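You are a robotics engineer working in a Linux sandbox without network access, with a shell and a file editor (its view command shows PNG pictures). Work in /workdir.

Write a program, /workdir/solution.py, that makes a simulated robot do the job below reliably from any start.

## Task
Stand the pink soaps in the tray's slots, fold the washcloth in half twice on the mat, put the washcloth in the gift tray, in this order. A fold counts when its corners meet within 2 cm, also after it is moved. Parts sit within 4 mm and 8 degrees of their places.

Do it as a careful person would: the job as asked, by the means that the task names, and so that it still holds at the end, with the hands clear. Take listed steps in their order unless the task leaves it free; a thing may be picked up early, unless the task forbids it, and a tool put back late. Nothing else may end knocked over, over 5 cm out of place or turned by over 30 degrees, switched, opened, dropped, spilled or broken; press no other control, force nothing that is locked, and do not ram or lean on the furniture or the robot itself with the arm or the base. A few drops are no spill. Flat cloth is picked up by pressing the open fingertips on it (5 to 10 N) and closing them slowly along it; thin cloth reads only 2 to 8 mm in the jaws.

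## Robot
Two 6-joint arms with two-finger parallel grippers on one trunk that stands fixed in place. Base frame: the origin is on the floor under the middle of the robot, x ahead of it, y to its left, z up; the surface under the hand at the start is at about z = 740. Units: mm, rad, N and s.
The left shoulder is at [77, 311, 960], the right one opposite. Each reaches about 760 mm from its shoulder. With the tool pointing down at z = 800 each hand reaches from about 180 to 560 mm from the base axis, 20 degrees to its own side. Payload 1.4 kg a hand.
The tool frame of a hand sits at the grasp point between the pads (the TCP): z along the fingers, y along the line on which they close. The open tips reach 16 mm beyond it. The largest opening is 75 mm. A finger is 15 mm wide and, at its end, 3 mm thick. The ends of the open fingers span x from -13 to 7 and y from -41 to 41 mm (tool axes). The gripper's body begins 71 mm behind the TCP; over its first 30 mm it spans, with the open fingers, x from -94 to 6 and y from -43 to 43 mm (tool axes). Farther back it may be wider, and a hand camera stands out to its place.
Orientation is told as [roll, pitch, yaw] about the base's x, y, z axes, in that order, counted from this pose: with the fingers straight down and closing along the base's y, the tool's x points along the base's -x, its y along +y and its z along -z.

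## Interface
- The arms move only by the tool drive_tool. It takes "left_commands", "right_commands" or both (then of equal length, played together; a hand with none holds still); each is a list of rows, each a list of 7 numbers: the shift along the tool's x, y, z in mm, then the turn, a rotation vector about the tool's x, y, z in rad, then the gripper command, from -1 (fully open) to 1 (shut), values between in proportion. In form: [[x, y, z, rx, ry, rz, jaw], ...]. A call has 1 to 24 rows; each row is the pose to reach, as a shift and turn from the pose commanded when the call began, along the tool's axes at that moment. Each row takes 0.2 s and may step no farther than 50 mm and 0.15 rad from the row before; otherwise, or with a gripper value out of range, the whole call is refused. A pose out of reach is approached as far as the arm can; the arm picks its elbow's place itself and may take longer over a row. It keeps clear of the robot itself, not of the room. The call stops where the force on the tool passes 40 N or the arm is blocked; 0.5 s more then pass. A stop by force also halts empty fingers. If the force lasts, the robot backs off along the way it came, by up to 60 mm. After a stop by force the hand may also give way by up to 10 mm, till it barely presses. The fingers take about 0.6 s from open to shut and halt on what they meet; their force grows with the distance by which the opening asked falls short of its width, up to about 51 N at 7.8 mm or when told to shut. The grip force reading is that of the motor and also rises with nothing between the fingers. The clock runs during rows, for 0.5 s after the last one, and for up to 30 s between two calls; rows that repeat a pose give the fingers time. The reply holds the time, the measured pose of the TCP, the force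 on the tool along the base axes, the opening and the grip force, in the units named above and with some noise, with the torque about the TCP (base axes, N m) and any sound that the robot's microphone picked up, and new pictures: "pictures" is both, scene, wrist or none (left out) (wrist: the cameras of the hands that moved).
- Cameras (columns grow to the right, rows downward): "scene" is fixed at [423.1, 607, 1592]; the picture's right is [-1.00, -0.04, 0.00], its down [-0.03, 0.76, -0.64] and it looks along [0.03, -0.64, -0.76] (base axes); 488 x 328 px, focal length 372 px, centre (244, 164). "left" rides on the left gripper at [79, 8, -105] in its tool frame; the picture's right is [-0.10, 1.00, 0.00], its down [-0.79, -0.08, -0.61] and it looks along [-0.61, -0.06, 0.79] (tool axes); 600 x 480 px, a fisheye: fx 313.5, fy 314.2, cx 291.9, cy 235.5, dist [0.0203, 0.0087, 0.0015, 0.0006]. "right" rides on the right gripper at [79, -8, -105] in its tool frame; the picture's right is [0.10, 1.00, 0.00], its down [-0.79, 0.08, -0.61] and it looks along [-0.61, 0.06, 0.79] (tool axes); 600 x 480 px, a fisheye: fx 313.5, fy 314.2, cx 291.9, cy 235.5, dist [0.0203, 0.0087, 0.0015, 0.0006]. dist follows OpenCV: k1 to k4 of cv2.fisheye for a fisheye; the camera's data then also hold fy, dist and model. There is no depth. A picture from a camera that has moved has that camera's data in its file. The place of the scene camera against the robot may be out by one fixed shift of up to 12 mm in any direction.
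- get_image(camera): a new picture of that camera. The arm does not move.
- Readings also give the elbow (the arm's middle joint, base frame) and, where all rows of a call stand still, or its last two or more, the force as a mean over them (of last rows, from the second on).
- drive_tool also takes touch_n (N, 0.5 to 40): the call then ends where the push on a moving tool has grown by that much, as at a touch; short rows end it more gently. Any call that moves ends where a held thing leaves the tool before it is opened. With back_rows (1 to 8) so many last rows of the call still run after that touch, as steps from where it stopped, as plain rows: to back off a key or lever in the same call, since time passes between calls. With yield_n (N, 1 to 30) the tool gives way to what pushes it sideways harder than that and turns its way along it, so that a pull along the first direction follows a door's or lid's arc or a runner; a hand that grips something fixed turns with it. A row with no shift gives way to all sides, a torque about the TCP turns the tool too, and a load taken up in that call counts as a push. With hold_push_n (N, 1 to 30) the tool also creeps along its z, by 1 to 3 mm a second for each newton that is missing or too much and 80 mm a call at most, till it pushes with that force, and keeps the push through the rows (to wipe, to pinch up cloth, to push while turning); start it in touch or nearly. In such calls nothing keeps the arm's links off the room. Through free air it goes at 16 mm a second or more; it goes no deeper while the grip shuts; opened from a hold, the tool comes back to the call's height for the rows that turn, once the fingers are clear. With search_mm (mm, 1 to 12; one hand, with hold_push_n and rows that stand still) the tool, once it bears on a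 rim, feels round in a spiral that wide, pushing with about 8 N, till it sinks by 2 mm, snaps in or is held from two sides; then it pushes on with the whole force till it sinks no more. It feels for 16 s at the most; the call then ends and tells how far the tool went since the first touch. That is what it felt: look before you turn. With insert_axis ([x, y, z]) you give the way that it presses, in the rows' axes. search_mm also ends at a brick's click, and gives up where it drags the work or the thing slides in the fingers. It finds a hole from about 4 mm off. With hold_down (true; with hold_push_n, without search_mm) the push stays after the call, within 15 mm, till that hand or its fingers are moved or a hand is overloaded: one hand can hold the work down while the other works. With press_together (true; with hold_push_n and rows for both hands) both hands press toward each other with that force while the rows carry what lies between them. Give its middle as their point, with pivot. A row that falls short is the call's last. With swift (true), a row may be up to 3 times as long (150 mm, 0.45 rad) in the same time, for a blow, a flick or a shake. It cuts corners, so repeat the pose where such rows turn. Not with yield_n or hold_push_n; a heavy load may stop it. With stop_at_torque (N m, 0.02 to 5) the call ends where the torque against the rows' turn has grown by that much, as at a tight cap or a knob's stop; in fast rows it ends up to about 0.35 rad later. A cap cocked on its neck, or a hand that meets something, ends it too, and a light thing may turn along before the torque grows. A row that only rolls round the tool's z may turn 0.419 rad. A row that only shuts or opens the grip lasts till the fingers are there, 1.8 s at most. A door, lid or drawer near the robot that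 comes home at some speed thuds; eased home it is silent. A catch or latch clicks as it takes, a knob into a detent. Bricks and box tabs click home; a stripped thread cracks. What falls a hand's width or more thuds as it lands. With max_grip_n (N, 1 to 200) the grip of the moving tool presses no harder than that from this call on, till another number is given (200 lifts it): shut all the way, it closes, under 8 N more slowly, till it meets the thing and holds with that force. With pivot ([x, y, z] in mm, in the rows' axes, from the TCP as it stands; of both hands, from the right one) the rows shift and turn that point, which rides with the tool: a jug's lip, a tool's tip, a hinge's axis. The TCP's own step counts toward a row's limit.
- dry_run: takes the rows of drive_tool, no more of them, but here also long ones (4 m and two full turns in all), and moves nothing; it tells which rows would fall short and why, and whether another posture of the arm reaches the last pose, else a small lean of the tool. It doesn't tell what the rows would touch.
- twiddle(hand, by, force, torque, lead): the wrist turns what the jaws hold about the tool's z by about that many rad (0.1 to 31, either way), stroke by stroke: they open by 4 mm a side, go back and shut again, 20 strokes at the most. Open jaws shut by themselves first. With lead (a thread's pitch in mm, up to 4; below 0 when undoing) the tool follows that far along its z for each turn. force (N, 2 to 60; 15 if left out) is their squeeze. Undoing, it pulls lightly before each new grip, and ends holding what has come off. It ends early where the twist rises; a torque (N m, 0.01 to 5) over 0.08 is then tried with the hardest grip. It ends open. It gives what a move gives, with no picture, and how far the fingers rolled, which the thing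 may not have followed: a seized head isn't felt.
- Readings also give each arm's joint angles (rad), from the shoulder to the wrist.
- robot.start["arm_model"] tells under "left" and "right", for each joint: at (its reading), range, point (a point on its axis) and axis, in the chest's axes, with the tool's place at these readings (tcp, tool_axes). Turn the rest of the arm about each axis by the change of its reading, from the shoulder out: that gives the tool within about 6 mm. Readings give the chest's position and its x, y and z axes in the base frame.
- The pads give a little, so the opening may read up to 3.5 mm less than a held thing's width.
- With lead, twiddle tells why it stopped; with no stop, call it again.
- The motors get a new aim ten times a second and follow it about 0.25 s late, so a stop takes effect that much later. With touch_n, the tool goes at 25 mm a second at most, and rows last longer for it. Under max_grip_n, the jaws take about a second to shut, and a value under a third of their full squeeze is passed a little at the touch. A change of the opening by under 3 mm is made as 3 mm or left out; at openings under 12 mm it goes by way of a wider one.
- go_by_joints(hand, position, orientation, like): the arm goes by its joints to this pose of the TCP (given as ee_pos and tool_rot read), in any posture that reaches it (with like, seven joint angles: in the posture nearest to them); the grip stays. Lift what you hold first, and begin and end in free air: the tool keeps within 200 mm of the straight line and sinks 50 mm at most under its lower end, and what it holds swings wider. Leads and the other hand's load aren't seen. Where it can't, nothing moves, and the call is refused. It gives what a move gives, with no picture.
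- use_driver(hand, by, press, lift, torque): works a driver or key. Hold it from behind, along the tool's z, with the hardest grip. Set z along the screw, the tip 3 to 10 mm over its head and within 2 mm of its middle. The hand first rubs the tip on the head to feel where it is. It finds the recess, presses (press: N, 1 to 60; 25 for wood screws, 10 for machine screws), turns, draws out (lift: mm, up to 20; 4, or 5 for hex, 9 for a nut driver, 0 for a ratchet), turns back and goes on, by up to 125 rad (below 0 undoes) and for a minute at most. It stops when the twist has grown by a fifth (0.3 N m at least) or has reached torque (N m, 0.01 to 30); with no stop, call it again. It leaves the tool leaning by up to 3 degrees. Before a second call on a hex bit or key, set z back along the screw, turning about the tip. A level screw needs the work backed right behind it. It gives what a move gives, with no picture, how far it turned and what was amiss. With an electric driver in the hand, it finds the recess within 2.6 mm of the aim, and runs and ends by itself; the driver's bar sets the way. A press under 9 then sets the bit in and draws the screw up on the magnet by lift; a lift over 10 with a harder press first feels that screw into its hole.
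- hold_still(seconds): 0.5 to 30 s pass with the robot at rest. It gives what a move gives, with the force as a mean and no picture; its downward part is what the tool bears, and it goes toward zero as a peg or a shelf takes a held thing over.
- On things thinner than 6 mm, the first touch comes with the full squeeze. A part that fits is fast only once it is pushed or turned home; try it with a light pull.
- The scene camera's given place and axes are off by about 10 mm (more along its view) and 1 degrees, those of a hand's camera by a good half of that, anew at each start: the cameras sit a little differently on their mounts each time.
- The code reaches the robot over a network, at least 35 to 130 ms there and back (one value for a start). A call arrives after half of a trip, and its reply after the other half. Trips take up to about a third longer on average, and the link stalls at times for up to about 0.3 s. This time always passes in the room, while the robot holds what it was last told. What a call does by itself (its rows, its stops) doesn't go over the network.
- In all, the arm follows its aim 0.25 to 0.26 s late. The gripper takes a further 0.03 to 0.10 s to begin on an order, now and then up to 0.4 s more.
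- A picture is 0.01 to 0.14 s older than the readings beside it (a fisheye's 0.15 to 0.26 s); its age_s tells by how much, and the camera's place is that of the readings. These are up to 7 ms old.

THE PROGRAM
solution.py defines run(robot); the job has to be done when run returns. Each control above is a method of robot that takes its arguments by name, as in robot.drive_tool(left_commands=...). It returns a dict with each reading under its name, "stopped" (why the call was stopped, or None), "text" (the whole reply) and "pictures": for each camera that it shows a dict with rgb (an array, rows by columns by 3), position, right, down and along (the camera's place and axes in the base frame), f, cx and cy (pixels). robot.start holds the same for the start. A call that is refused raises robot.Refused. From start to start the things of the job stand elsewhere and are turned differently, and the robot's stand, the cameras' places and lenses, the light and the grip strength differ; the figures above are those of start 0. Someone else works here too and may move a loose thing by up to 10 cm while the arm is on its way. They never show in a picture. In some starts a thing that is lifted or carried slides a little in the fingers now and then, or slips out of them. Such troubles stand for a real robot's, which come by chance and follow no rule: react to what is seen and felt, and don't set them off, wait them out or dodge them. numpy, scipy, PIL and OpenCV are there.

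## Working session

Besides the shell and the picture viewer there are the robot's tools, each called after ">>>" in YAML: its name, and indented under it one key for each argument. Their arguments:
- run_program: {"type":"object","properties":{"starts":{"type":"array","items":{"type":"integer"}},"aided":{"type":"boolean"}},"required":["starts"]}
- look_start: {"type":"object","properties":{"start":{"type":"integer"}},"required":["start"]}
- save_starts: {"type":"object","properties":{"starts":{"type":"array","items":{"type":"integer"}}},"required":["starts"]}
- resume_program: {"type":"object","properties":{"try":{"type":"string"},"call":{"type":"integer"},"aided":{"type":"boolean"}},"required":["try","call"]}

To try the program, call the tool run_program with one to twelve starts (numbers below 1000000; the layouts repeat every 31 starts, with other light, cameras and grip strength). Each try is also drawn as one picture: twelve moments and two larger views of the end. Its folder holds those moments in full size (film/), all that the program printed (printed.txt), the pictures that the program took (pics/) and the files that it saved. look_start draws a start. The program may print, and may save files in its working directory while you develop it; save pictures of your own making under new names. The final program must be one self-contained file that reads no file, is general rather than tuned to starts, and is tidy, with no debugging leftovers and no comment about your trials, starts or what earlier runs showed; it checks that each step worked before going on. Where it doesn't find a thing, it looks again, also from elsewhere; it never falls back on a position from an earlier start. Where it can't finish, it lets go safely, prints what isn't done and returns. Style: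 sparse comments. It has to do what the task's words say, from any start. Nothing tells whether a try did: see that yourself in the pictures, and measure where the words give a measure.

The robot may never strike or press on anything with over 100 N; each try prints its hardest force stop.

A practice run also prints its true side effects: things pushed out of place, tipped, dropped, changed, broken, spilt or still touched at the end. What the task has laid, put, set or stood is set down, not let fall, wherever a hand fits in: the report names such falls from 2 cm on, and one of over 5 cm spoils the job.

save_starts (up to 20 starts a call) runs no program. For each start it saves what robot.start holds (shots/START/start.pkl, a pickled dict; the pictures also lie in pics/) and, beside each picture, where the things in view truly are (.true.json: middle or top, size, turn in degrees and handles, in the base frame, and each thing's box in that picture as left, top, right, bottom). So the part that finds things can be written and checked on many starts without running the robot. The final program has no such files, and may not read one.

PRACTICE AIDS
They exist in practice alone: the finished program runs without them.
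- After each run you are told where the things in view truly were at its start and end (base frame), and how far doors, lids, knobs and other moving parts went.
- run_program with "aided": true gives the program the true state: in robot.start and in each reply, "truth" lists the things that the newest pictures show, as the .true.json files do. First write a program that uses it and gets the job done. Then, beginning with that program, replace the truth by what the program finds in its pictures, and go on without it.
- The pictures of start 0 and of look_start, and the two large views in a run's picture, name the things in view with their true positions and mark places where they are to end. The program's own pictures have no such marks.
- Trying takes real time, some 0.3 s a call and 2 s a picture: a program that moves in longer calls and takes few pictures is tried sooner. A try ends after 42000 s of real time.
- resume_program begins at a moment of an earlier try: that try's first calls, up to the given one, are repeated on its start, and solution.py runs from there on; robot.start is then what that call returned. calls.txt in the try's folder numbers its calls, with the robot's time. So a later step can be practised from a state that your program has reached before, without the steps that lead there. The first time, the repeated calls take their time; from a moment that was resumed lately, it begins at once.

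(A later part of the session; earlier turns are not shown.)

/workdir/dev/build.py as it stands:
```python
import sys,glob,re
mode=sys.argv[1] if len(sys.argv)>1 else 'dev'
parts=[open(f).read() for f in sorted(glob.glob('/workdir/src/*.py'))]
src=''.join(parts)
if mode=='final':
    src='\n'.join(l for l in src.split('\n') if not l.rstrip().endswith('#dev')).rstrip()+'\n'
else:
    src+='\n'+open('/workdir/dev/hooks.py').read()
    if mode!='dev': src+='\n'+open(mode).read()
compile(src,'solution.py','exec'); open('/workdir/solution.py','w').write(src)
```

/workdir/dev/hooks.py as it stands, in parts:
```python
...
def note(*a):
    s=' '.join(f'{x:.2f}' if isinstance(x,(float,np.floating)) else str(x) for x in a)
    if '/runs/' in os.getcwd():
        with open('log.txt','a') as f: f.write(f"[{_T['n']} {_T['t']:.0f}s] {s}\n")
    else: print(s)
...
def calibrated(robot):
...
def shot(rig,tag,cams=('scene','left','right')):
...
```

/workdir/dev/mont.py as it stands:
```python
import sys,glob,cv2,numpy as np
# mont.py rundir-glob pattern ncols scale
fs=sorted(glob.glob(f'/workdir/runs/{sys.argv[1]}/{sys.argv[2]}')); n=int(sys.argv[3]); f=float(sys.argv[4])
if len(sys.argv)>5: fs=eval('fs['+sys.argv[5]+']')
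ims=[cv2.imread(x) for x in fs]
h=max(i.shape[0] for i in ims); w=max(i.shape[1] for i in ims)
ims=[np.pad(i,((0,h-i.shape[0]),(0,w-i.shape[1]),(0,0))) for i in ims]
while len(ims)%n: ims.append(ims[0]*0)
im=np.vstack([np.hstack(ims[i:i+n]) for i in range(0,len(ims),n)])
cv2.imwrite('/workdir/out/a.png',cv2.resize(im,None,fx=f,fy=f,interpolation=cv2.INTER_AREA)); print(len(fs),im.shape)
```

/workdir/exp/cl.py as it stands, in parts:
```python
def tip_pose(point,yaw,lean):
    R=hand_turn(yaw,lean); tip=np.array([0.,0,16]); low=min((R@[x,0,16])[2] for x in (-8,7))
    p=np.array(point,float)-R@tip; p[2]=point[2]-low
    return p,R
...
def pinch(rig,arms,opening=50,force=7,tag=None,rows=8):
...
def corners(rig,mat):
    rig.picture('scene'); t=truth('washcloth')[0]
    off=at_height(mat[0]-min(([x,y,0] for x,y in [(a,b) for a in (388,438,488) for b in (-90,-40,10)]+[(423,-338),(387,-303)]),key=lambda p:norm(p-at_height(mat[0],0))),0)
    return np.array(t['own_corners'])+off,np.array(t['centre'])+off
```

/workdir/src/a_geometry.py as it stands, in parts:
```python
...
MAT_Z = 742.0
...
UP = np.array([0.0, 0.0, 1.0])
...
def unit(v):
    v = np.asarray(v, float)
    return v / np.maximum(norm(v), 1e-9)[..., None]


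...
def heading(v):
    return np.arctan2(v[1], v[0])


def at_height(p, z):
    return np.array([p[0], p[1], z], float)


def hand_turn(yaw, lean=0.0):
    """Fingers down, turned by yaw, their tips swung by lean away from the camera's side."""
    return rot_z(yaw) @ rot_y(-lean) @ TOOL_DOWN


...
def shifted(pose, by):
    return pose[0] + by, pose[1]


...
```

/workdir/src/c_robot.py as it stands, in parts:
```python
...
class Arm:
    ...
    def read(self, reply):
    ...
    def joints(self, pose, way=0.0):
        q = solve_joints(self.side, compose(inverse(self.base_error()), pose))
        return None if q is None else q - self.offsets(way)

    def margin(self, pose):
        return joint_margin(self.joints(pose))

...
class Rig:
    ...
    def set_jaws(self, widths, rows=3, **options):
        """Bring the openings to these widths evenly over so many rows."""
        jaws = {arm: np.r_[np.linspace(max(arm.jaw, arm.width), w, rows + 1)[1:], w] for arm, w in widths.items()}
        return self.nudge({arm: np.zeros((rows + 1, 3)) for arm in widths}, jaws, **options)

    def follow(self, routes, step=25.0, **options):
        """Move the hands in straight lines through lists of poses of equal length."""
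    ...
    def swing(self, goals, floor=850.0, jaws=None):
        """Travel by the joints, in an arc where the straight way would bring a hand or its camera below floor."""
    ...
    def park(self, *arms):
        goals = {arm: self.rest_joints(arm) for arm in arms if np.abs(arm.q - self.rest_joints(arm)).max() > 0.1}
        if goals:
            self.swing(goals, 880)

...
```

View /workdir/out/a.png

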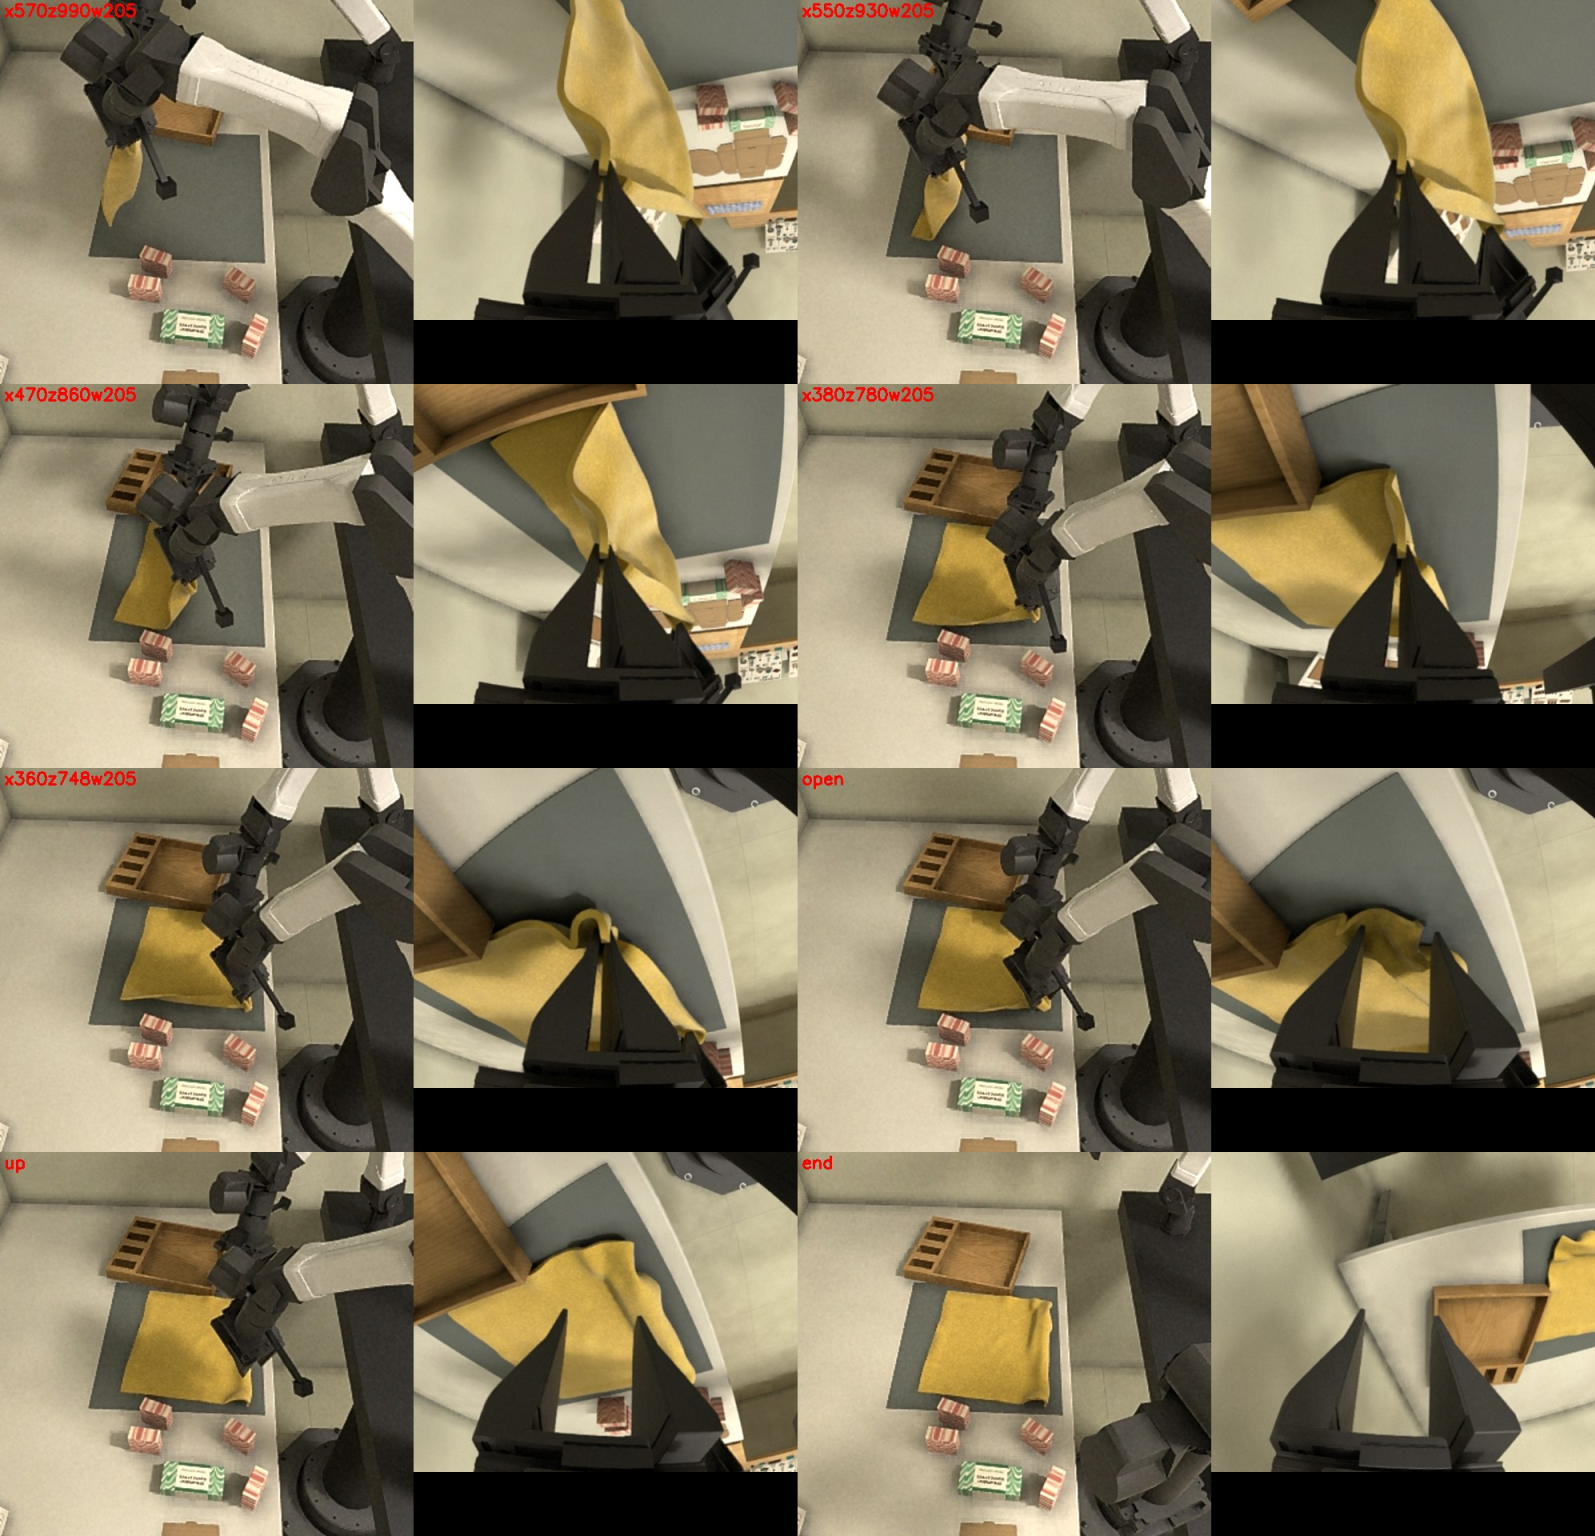

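```bash
cd /workdir
cat > exp/e5.py <<'E'
exec(open('/workdir/exp/cl.py').read())
def run(robot):
    rig,mat=calibrated(robot); L,R=rig.arms
    C,_=corners(rig,mat); s=unit(at_height(C[0]-C[1],0)); d=np.cross(UP,s)
    P={L:at_height(C[0]+140*d-15*s,MAT_Z),R:at_height(C[1]+140*d+20*s,MAT_Z)}
    yaw={a:heading(-a.side*s) for a in P}
    note([ (a.margin(tip_pose(P[a],yaw[a],0.15))) for a in P])
    pinch(rig,{a:(P[a],yaw[a],0.15) for a in P},opening=50,tag='mid')
    def go(pts,step=20):
        rig.follow({a:[tip_pose(P[a]+u*d+[0,0,z],yaw[a],0.25) for u,z in pts] for a in rig.arms},step); shot(rig,f'{pts[-1]}',('scene','right'))
    go([(0,90)]); go([(0,150),(-30,150)]); go([(-15,115),(20,90)]); go([(70,50)]); go([(100,12)])
    rig.set_jaws({a:45 for a in rig.arms},2); shot(rig,'open',('scene','right'))
    rig.follow({a:[shifted(a.pose,[0,0,90])] for a in rig.arms}); shot(rig,'up',('scene','right'))
    rig.park(L,R); shot(rig,'end',('scene','right'))
E
python3 dev/build.py exp/e5.py
```

```text
(no output)
```

>>> resume_program:
  try: "010_start0"
  call: 27
  aided: true

```text
start 0: the program crashed; ended at 28 s after 4 calls; force stops 0; side effects: washcloth is still touched; picture: runs/011_start0/film.png
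truly, at the start (base frame, mm): gift tray middle [533.0, -296.0, 756.0], turned -12.0 degrees; guest soap middle [344.0, 283.0, 767.0], turned -115.0 degrees; guest soap middle [536.0, 206.0, 767.0], turned -7.0 degrees; guest soap middle [369.0, 190.0, 767.0], turned -35.0 degrees; guest soap middle [522.0, 152.0, 767.0], turned 161.0 degrees; washcloth middle [441.0, -27.0, 760.0], its own corners [[454.0, -25.0, 745.0], [529.0, -109.0, 745.0], [321.0, -20.0, 745.0], [446.0, 112.0, 746.0]], 40% lying open; mat top [488.0, -40.0, 742.0], turned -90.0 degrees; gift tray top [500.0, -289.0, 746.0], turned -12.0 degrees; brown mailer right front ear middle [369.0, 433.0, 741.0], turned to -0.0 degrees (shut 90.0, open 0.0); brown mailer front wall middle [368.0, 540.0, 741.0], turned to 0.0 degrees (shut 90.0, open 0.0); brown mailer right outer wall middle [447.0, 424.0, 741.0], turned to -0.0 degrees (shut 90.0, open 0.0); brown mailer right wall top middle [447.0, 393.0, 741.0], turned to -0.0 degrees (shut 90.0, open 0.0); brown mailer middle [447.0, 540.0, 741.0], turned -90.0 degrees; brown mailer right inner wall middle [447.0, 363.0, 741.0], turned to -0.0 degrees (shut 90.0, open 0.0); brown mailer left front ear middle [369.0, 647.0, 741.0], turned to -0.0 degrees (shut 90.0, open 0.0); banded soap bar middle [448.0, 270.0, 755.0], turned -4.0 degrees
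truly, at the end (base frame, mm): gift tray middle [533.0, -296.0, 756.0], turned -12.0 degrees; guest soap middle [344.0, 283.0, 767.0], turned -115.0 degrees; guest soap middle [536.0, 206.0, 767.0], turned -7.0 degrees; guest soap middle [369.0, 190.0, 767.0], turned -35.0 degrees; guest soap middle [522.0, 152.0, 767.0], turned 161.0 degrees; washcloth middle [444.0, 15.0, 766.0], its own corners [[458.0, -17.0, 746.0], [530.0, -80.0, 771.0], [324.0, -24.0, 744.0], [452.0, 138.0, 815.0]], 43% lying open; mat top [488.0, -40.0, 742.0], turned -90.0 degrees; gift tray top [500.0, -289.0, 746.0], turned -12.0 degrees; banded soap bar middle [448.0, 270.0, 755.0], turned -4.0 degrees; brown mailer right inner wall middle [447.0, 363.0, 741.0], turned to -0.0 degrees (shut 90.0, open 0.0); brown mailer right lid wing middle [604.0, 443.0, 741.0], turned to 0.0 degrees (shut 90.0, open 0.0); brown mailer lid middle [603.0, 540.0, 741.0], turned to -0.0 degrees (shut 90.0, open 0.0)
truly, parts that move: brown mailer right front ear turns from 90 (shut) to 0 (open) degrees: -0 at the start, -0 to -0 on the way, -0 at the end; brown mailer front wall turns from 90 (shut) to 0 (open) degrees: 0 at the start, 0 to 0 on the way, 0 at the end; brown mailer right outer wall turns from 90 (shut) to 0 (open) degrees: -0 at the start, -0 to -0 on the way, -0 at the end; brown mailer right wall top turns from 90 (shut) to 0 (open) degrees: -0 at the start, -0 to -0 on the way, -0 at the end; brown mailer right inner wall turns from 90 (shut) to 0 (open) degrees: -0 at the start, -0 to -0 on the way, -0 at the end; brown mailer left front ear turns from 90 (shut) to 0 (open) degrees: -0 at the start, -0 to -0 on the way, -0 at the end; brown mailer right back ear turns from 90 (shut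) to 0 (open) degrees: 0 at the start, 0 to 0 on the way, 0 at the end; brown mailer right lid wing turns from 90 (shut) to 0 (open) degrees: 0 at the start, 0 to 0 on the way, 0 at the end
Traceback (most recent call last):
  File "solution.py", line 980, in run
    pinch(rig,{a:(P[a],yaw[a],0.15) for a in P},opening=50,tag='mid')
    ~~~~~^^^^^^^^^^^^^^^^^^^^^^^^^^^^^^^^^^^^^^^^^^^^^^^^^^^^^^^^^^^^
  File "<string>", line 18, in pinch
  File "solution.py", line 738, in swing
    limit = min(floor, lowest(arm.q) - 2, lowest(q) - 2)
                                          ~~~~~~^^^
  File "solution.py", line 736, in lowest
    return to_world(arm.pose_at(joints), [[0, 0, 0], arm.eye()[0] + [0, 0, 5], [-94, 0, -71]])[:, 2].min()
                    ~~~~~~~~~~~^^^^^^^^
  File "solution.py", line 582, in pose_at
    return compose(self.base_error(), chain(self.side, q + self.offsets(way))[0])
                                                       ~~^~~~~~~~~~~~~~~~~~~
TypeError: unsupported operand type(s) for +: 'NoneType' and 'float'
```

```bash
cd /workdir; head -3 runs/010*/calls.txt; tail -2 runs/010*/calls.txt; cat runs/011*/log.txt | cut -c1-330; python3 dev/mont.py '011*' 'd*.jpg' 2 0.6
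```

```text
1 0.1 s get_image
2 0.1 s get_image
3 0.2 s get_image
76 65.7 s get_image
77 65.8 s get_image
[4 0s] [-1.0, 0.04258843801429402]Traceback (most recent call last):
  File "/workdir/dev/mont.py", line 6, in <module>
    h=max(i.shape[0] for i in ims); w=max(i.shape[1] for i in ims)
ValueError: max() iterable argument is empty
```

View /workdir/out/a.png

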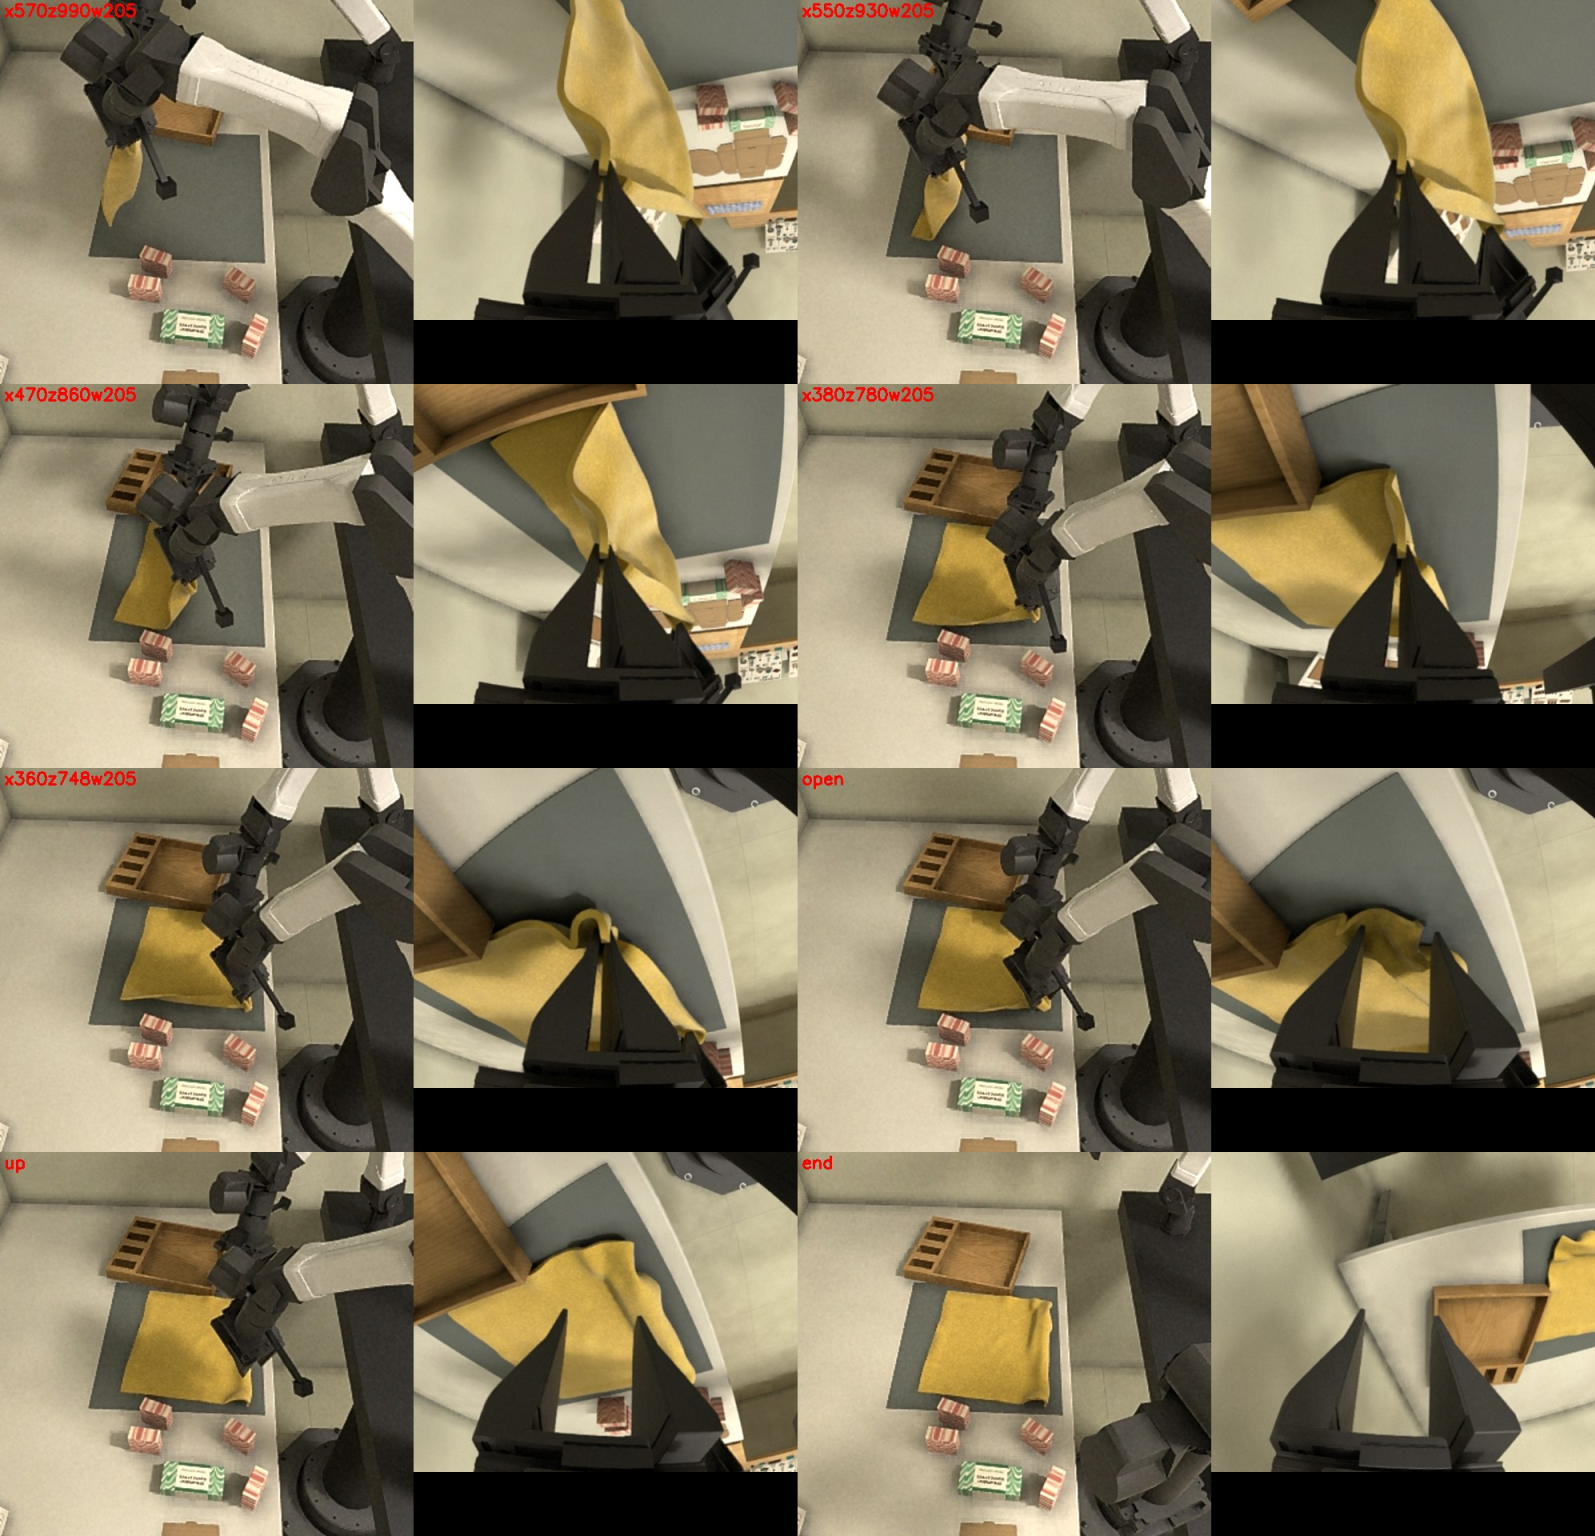

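>>> resume_program:
  try: "010_start0"
  call: 77
  aided: true

```text
start 0: the program ran to its end; ended at 104 s after 43 calls; force stops 0; side effects: none; picture: runs/012_start0/film.png
truly, at the start (base frame, mm): gift tray middle [533.0, -296.0, 756.0], turned -12.0 degrees; guest soap middle [344.0, 283.0, 767.0], turned -115.0 degrees; guest soap middle [536.0, 206.0, 767.0], turned -7.0 degrees; guest soap middle [369.0, 190.0, 767.0], turned -35.0 degrees; guest soap middle [522.0, 152.0, 767.0], turned 161.0 degrees; washcloth middle [441.0, -27.0, 760.0], its own corners [[454.0, -25.0, 745.0], [529.0, -109.0, 745.0], [321.0, -20.0, 745.0], [446.0, 112.0, 746.0]], 40% lying open; mat top [488.0, -40.0, 742.0], turned -90.0 degrees; gift tray top [500.0, -289.0, 746.0], turned -12.0 degrees; brown mailer right front ear middle [369.0, 433.0, 741.0], turned to -0.0 degrees (shut 90.0, open 0.0); brown mailer front wall middle [368.0, 540.0, 741.0], turned to 0.0 degrees (shut 90.0, open 0.0); brown mailer right outer wall middle [447.0, 424.0, 741.0], turned to -0.0 degrees (shut 90.0, open 0.0); brown mailer right wall top middle [447.0, 393.0, 741.0], turned to -0.0 degrees (shut 90.0, open 0.0); brown mailer middle [447.0, 540.0, 741.0], turned -90.0 degrees; brown mailer right inner wall middle [447.0, 363.0, 741.0], turned to -0.0 degrees (shut 90.0, open 0.0); brown mailer left front ear middle [369.0, 647.0, 741.0], turned to -0.0 degrees (shut 90.0, open 0.0); banded soap bar middle [448.0, 270.0, 755.0], turned -4.0 degrees
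truly, at the end (base frame, mm): gift tray middle [533.0, -296.0, 756.0], turned -12.0 degrees; guest soap middle [344.0, 283.0, 767.0], turned -115.0 degrees; guest soap middle [536.0, 206.0, 767.0], turned -7.0 degrees; guest soap middle [369.0, 190.0, 767.0], turned -35.0 degrees; guest soap middle [522.0, 152.0, 767.0], turned 161.0 degrees; washcloth middle [407.0, -26.0, 749.0], its own corners [[487.0, 104.0, 749.0], [459.0, -169.0, 752.0], [445.0, -166.0, 748.0], [475.0, 108.0, 745.0]], 50% lying open; mat top [488.0, -40.0, 742.0], turned -90.0 degrees; gift tray top [500.0, -289.0, 746.0], turned -12.0 degrees; brown mailer right inner wall middle [447.0, 363.0, 741.0], turned to -0.0 degrees (shut 90.0, open 0.0); banded soap bar middle [448.0, 270.0, 755.0], turned -4.0 degrees
truly, parts that move: brown mailer right front ear turns from 90 (shut) to 0 (open) degrees: -0 at the start, -0 to -0 on the way, -0 at the end; brown mailer front wall turns from 90 (shut) to 0 (open) degrees: 0 at the start, 0 to 0 on the way, 0 at the end; brown mailer right outer wall turns from 90 (shut) to 0 (open) degrees: -0 at the start, -0 to -0 on the way, -0 at the end; brown mailer right wall top turns from 90 (shut) to 0 (open) degrees: -0 at the start, -0 to -0 on the way, -0 at the end; brown mailer right inner wall turns from 90 (shut) to 0 (open) degrees: -0 at the start, -0 to -0 on the way, -0 at the end; brown mailer left front ear turns from 90 (shut) to 0 (open) degrees: -0 at the start, -0 to -0 on the way, -0 at the end; brown mailer right lid wing turns from 90 (shut) to 0 (open) degrees: 0 at the start, 0 to 0 on the way, 0 at the end; brown mailer left outer wall turns from 90 (shut) to 0 (open) degrees: -0 at the start, -0 to -0 on the way, -0 at the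 end
```

```bash
cd /workdir; cat runs/012*/log.txt | cut -c1-330; python3 dev/mont.py '012*' 'd*.jpg' 2 0.6
```

```text
[4 0s] [0.7878012968358786, 0.9181895996225268]
[12 75s] mid_pressed ('l', [456, 94, 759], 49.6, [-5, 3, 8]) ('r', [433, -150, 759], 49.8, [-1, -1, 9]) [[601, 93, 745], [573, -181, 745], [352, -136, 745], [353, 116, 747]] 0.89 769.00
[13 83s] grip [(5.5, 12.1), (6.1, 8.6)]
[16 83s] mid_closed ('l', [461, 92, 760], 5.5, [-4, 1, 8]) ('r', [434, -149, 759], 6.1, [0, 0, 8]) [[591, 94, 745], [559, -181, 746], [352, -136, 745], [353, 116, 745]] 0.84 769.00
[19 86s] grip [(5.0, 9.6), (5.5, 6.2)]
[22 88s] (0, 90) ('l', [456, 94, 847], 5.0, [4, -2, -3]) ('r', [434, -151, 851], 5.5, [1, 1, -2]) [[536, 99, 745], [505, -175, 745], [362, -160, 745], [380, 113, 745]] 0.58 849.00
[25 90s] (-30, 150) ('l', [488, 93, 913], 5.0, [-6, 2, -2]) ('r', [461, -156, 911], 5.5, [-6, -1, -2]) [[487, 103, 773], [476, -169, 773], [467, -168, 778], [484, 107, 779]] 0.10 911.00
[28 92s] (20, 90) ('l', [437, 97, 847], 5.0, [7, -3, 0]) ('r', [413, -149, 848], 5.5, [3, 1, 0]) [[489, 103, 749], [466, -168, 747], [454, -165, 745], [479, 107, 745]] 0.24 846.00
[31 94s] (70, 50) ('l', [388, 104, 811], 5.0, [5, -2, -2]) ('r', [364, -145, 810], 5.5, [3, 1, 0]) [[490, 103, 749], [464, -168, 753], [453, -166, 749], [479, 107, 745]] 0.40 808.00
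[34 95s] (100, 12) ('l', [361, 105, 772], 5.0, [0, 1, 3]) ('r', [334, -141, 771], 5.5, [1, 0, 2]) [[486, 104, 749], [459, -169, 752], [445, -166, 748], [475, 108, 745]] 0.49 770.00
[37 97s] open ('l', [359, 106, 770], 44.9, [0, 0, 1]) ('r', [332, -141, 771], 44.5, [1, 0, 1]) [[487, 104, 749], [459, -169, 752], [445, -166, 748], [475, 108, 745]] 0.50 769.00
[40 99s] up ('l', [358, 107, 860], 44.9, [-2, 0, -2]) ('r', [331, -144, 859], 44.5, [-1, 1, -2]) [[487, 104, 749], [459, -169, 752], [445, -166, 748], [475, 108, 745]] 0.50 769.00
[43 104s] end ('l', [238, 383, 1001], 44.9, [0, 0, 1]) ('r', [238, -386, 999], 44.5, [-2, 1, -4]) [[487, 104, 749], [459, -169, 752], [445, -166, 748], [475, 108, 745]] 0.50 769.00
10 (2400, 2954, 3)
```

View /workdir/out/a.png

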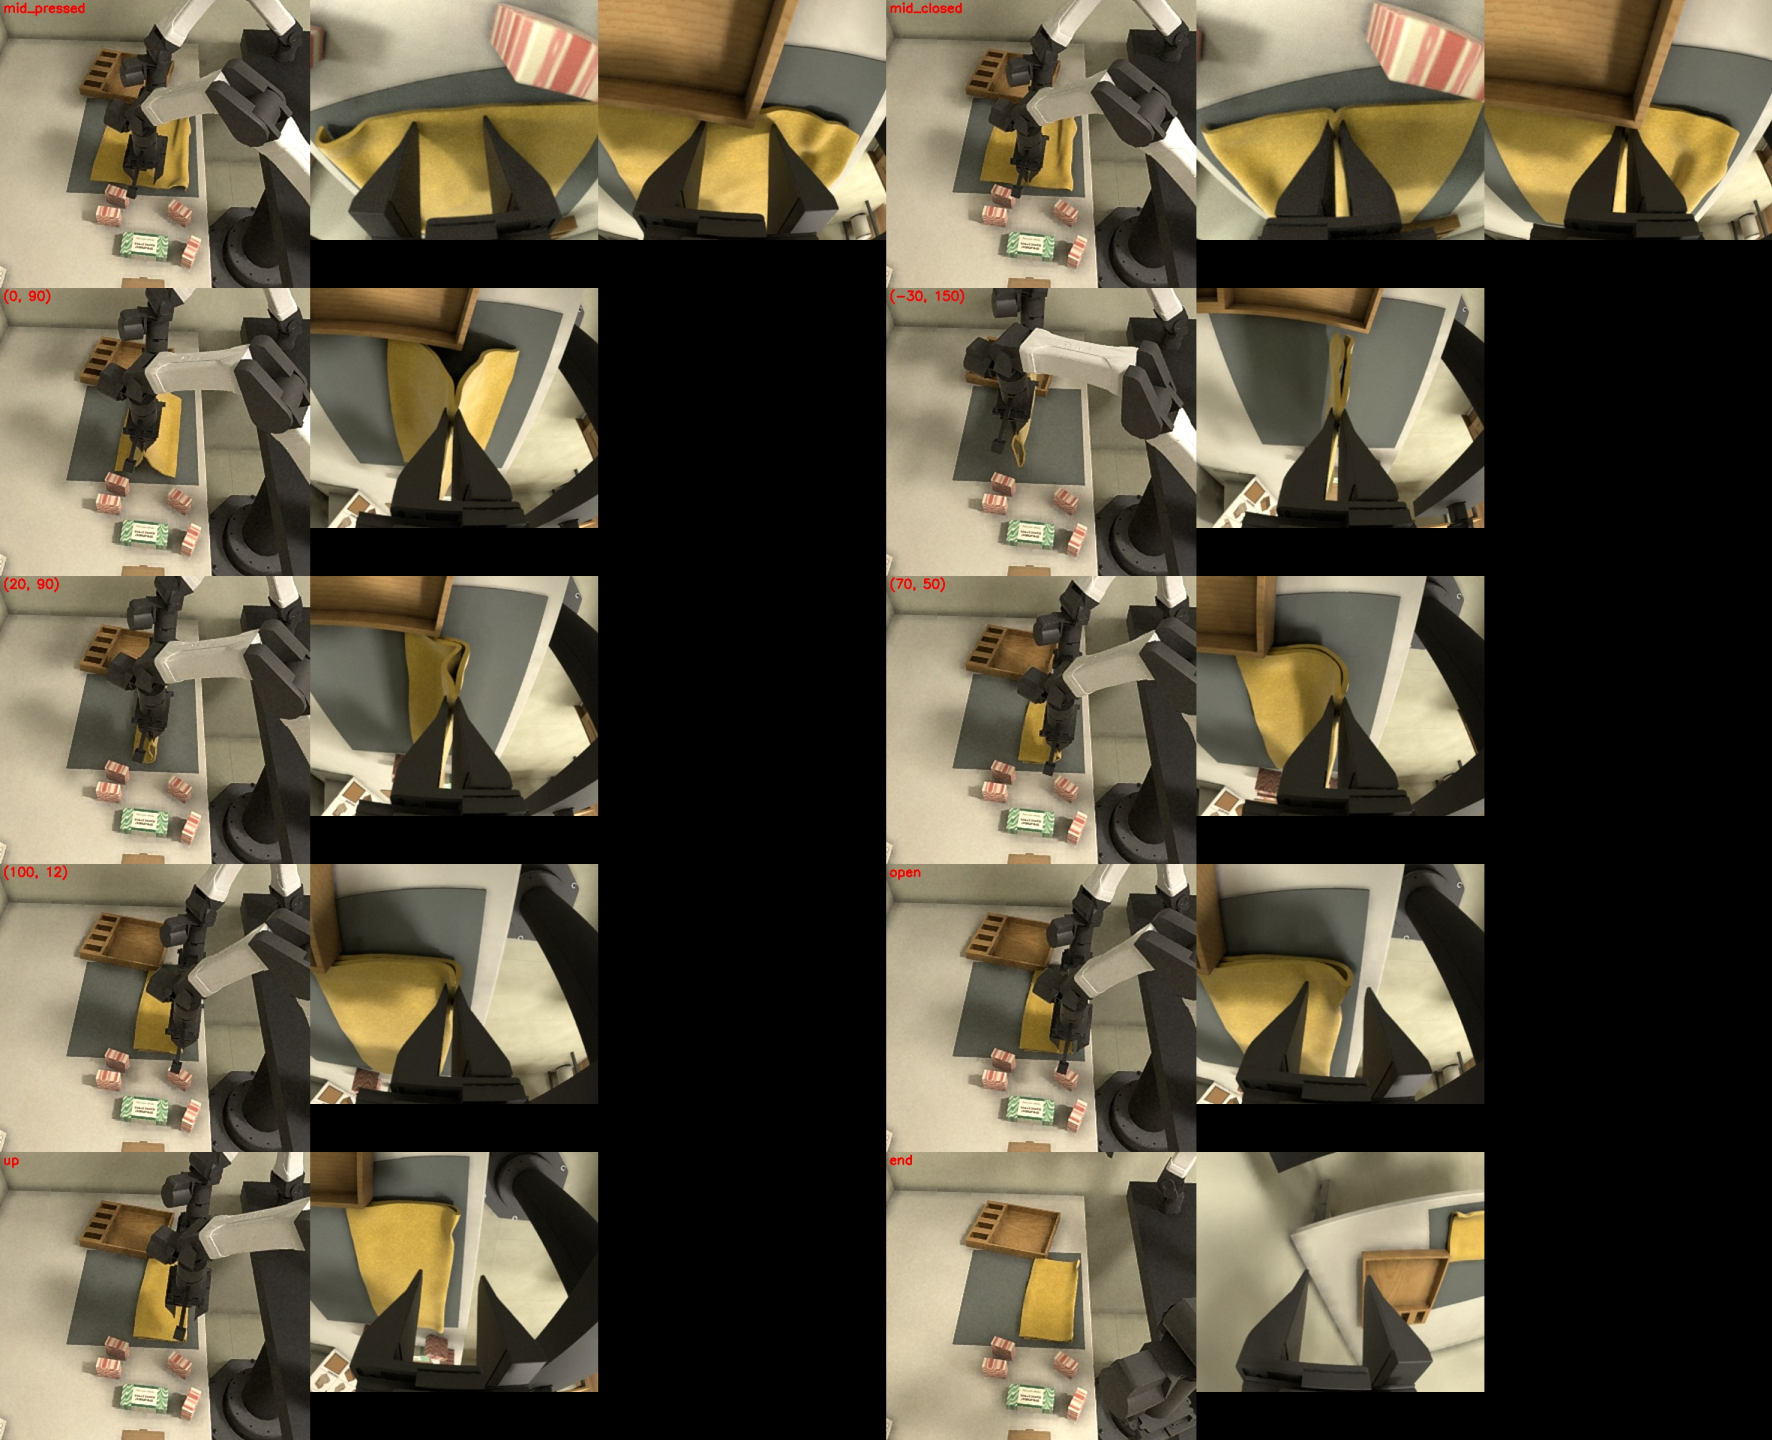

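```bash
cd /workdir && tail -1 runs/012*/calls.txt; cat > exp/e6.py <<'E'
exec(open('/workdir/exp/cl.py').read())
def run(robot):
    rig,mat=calibrated(robot); L,R=rig.arms
    C,_=corners(rig,mat); s=unit(at_height(C[0]+C[3]-C[1]-C[2],0)); d=np.cross(UP,s)
    P=at_height(C.mean(0)+62*d,MAT_Z); yaw=heading(-d); a=L
    rig.swing({R:R.joints((np.array([250,-230,900.]),hand_turn(0.9,0.8)))})
    pinch(rig,{a:(P,yaw,0.0)},opening=60,tag='mid',rows=3)
    def go(pts,step=20):
        rig.follow({a:[tip_pose(P+u*s+[0,0,z],yaw,0.0) for u,z in pts]},step); shot(rig,f'{pts[-1]}')
    go([(0,90)]); go([(0,160),(-30,160)]); go([(-15,115),(20,90)]); go([(70,50),(100,20)])
    rig.set_jaws({a:45},1)
    rig.follow({a:[shifted(a.pose,[0,0,90])]}); shot(rig,'up')
E
python3 dev/build.py exp/e6.py
```

```text
120 104.0 s get_image
```

>>> resume_program:
  try: "012_start0"
  call: 120
  aided: true

```text
start 0: the program crashed; ended at 123 s after 23 calls; force stops 0; side effects: washcloth is still touched; picture: runs/013_start0/film.png
truly, at the start (base frame, mm): gift tray middle [533.0, -296.0, 756.0], turned -12.0 degrees; guest soap middle [344.0, 283.0, 767.0], turned -115.0 degrees; guest soap middle [536.0, 206.0, 767.0], turned -7.0 degrees; guest soap middle [369.0, 190.0, 767.0], turned -35.0 degrees; guest soap middle [522.0, 152.0, 767.0], turned 161.0 degrees; washcloth middle [441.0, -27.0, 760.0], its own corners [[454.0, -25.0, 745.0], [529.0, -109.0, 745.0], [321.0, -20.0, 745.0], [446.0, 112.0, 746.0]], 40% lying open; mat top [488.0, -40.0, 742.0], turned -90.0 degrees; gift tray top [500.0, -289.0, 746.0], turned -12.0 degrees; brown mailer right front ear middle [369.0, 433.0, 741.0], turned to -0.0 degrees (shut 90.0, open 0.0); brown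 mailer front wall middle [368.0, 540.0, 741.0], turned to 0.0 degrees (shut 90.0, open 0.0); brown mailer right outer wall middle [447.0, 424.0, 741.0], turned to -0.0 degrees (shut 90.0, open 0.0); brown mailer right wall top middle [447.0, 393.0, 741.0], turned to -0.0 degrees (shut 90.0, open 0.0); brown mailer middle [447.0, 540.0, 741.0], turned -90.0 degrees; brown mailer right inner wall middle [447.0, 363.0, 741.0], turned to -0.0 degrees (shut 90.0, open 0.0); brown mailer left front ear middle [369.0, 647.0, 741.0], turned to -0.0 degrees (shut 90.0, open 0.0); banded soap bar middle [448.0, 270.0, 755.0], turned -4.0 degrees
truly, at the end (base frame, mm): gift tray middle [533.0, -296.0, 756.0], turned -12.0 degrees; guest soap middle [344.0, 283.0, 767.0], turned -115.0 degrees; guest soap middle [536.0, 206.0, 767.0], turned -7.0 degrees; guest soap middle [369.0, 190.0, 767.0], turned -35.0 degrees; guest soap middle [522.0, 152.0, 767.0], turned 161.0 degrees; washcloth middle [410.0, -25.0, 786.0], its own corners [[491.0, 35.0, 748.0], [471.0, -104.0, 750.0], [458.0, -114.0, 745.0], [479.0, 51.0, 746.0]], 31% lying open; mat top [488.0, -40.0, 742.0], turned -90.0 degrees; gift tray top [500.0, -289.0, 746.0], turned -12.0 degrees; banded soap bar middle [448.0, 270.0, 755.0], turned -4.0 degrees; brown mailer right inner wall middle [447.0, 363.0, 741.0], turned to -0.0 degrees (shut 90.0, open 0.0); brown mailer right wall top middle [447.0, 393.0, 741.0], turned to -0.0 degrees (shut 90.0, open 0.0)
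truly, parts that move: brown mailer right front ear turns from 90 (shut) to 0 (open) degrees: -0 at the start, -0 to -0 on the way, -0 at the end; brown mailer front wall turns from 90 (shut) to 0 (open) degrees: 0 at the start, 0 to 0 on the way, 0 at the end; brown mailer right outer wall turns from 90 (shut) to 0 (open) degrees: -0 at the start, -0 to -0 on the way, -0 at the end; brown mailer right wall top turns from 90 (shut) to 0 (open) degrees: -0 at the start, -0 to -0 on the way, -0 at the end; brown mailer right inner wall turns from 90 (shut) to 0 (open) degrees: -0 at the start, -0 to -0 on the way, -0 at the end; brown mailer left front ear turns from 90 (shut) to 0 (open) degrees: -0 at the start, -0 to -0 on the way, -0 at the end; brown mailer right back ear turns from 90 (shut) to 0 (open) degrees: 0 at the start, 0 to 0 on the way, 0 at the end; brown mailer right lid wing turns from 90 (shut) to 0 (open) degrees: 0 at the start, 0 to 0 on the way, 0 at the end
Traceback (most recent call last):
  File "solution.py", line 982, in run
    go([(0,90)]); go([(0,160),(-30,160)]); go([(-15,115),(20,90)]); go([(70,50),(100,20)])
                  ~~^^^^^^^^^^^^^^^^^^^^^
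  File "solution.py", line 981, in go
    rig.follow({a:[tip_pose(P+u*s+[0,0,z],yaw,0.0) for u,z in pts]},step); shot(rig,f'{pts[-1]}')
    ~~~~~~~~~~^^^^^^^^^^^^^^^^^^^^^^^^^^^^^^^^^^^^^^^^^^^^^^^^^^^^^^^^^^^
  File "solution.py", line 716, in follow
    raise Trouble("a place is out of the %s arm's reach" % arm.name)
<run_path>.Trouble: a place is out of the left arm's reach
```

```bash
cd /workdir; cat runs/013*/log.txt | cut -c1-330; python3 dev/mont.py '013*' 'd*.jpg' 2 0.6
```

```text
[12 115s] mid_pressed ('l', [401, -25, 762], 60.1, [1, 0, 8]) ('r', [252, -232, 902], 44.5, [1, -1, 1]) [[487, 104, 749], [459, -169, 752], [445, -166, 748], [475, 108, 745]] 0.50 769.00
[13 118s]   ! ['stopped in row 2 (left hand): the held thing left the tool; the commanded pose is now the measured one']
[13 118s] grip [(28.1, 0.2)]
[16 118s] mid_closed ('l', [401, -26, 766], 28.1, [-1, 2, 8]) ('r', [252, -232, 902], 44.5, [1, -1, 1]) [[486, 95, 749], [459, -161, 751], [445, -164, 745], [474, 102, 746]] 0.46 771.00
[19 121s] grip [(6.7, 39.6)]
[23 122s] (0, 90) ('l', [401, -25, 848], 6.7, [-1, 1, -1]) ('r', [252, -232, 902], 44.5, [0, 0, 0]) [[491, 35, 748], [471, -104, 750], [458, -114, 745], [479, 51, 746]] 0.31 857.00
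3 (960, 2954, 3)
```

View /workdir/out/a.png

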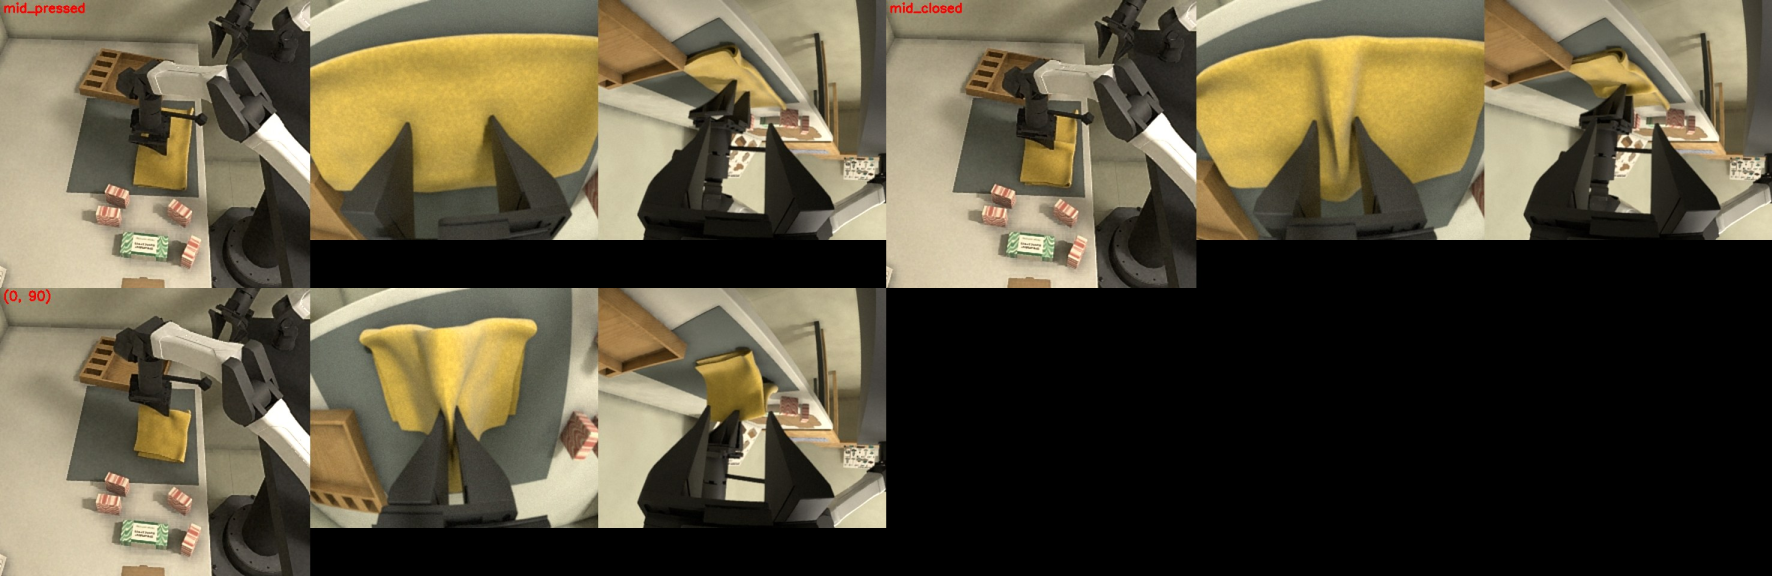

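```bash
cd /workdir && tail -1 runs/013*/calls.txt; cat > exp/e6.py <<'E'
exec(open('/workdir/exp/cl.py').read())
def run(robot):
    rig,mat=calibrated(robot); L,R=rig.arms
    s=unit(np.array([29,273,0.])); d=np.cross(UP,s)
    P=np.array([401,-25,MAT_Z]); yaw=heading(-d); a=L
    def go(pts,step=20):
        rig.follow({a:[tip_pose(P+u*s+[0,0,z],yaw,0.3*z/160) for u,z in pts]},step); shot(rig,f'{pts[-1]}')
    go([(0,160),(-30,160)]); go([(-15,115),(20,90)]); go([(70,50),(100,20)])
    rig.set_jaws({a:45},1)
    rig.follow({a:[shifted(a.pose,[0,0,90])]}); shot(rig,'up')
E
python3 dev/build.py exp/e6.py
```

```text
143 122.6 s get_image
```

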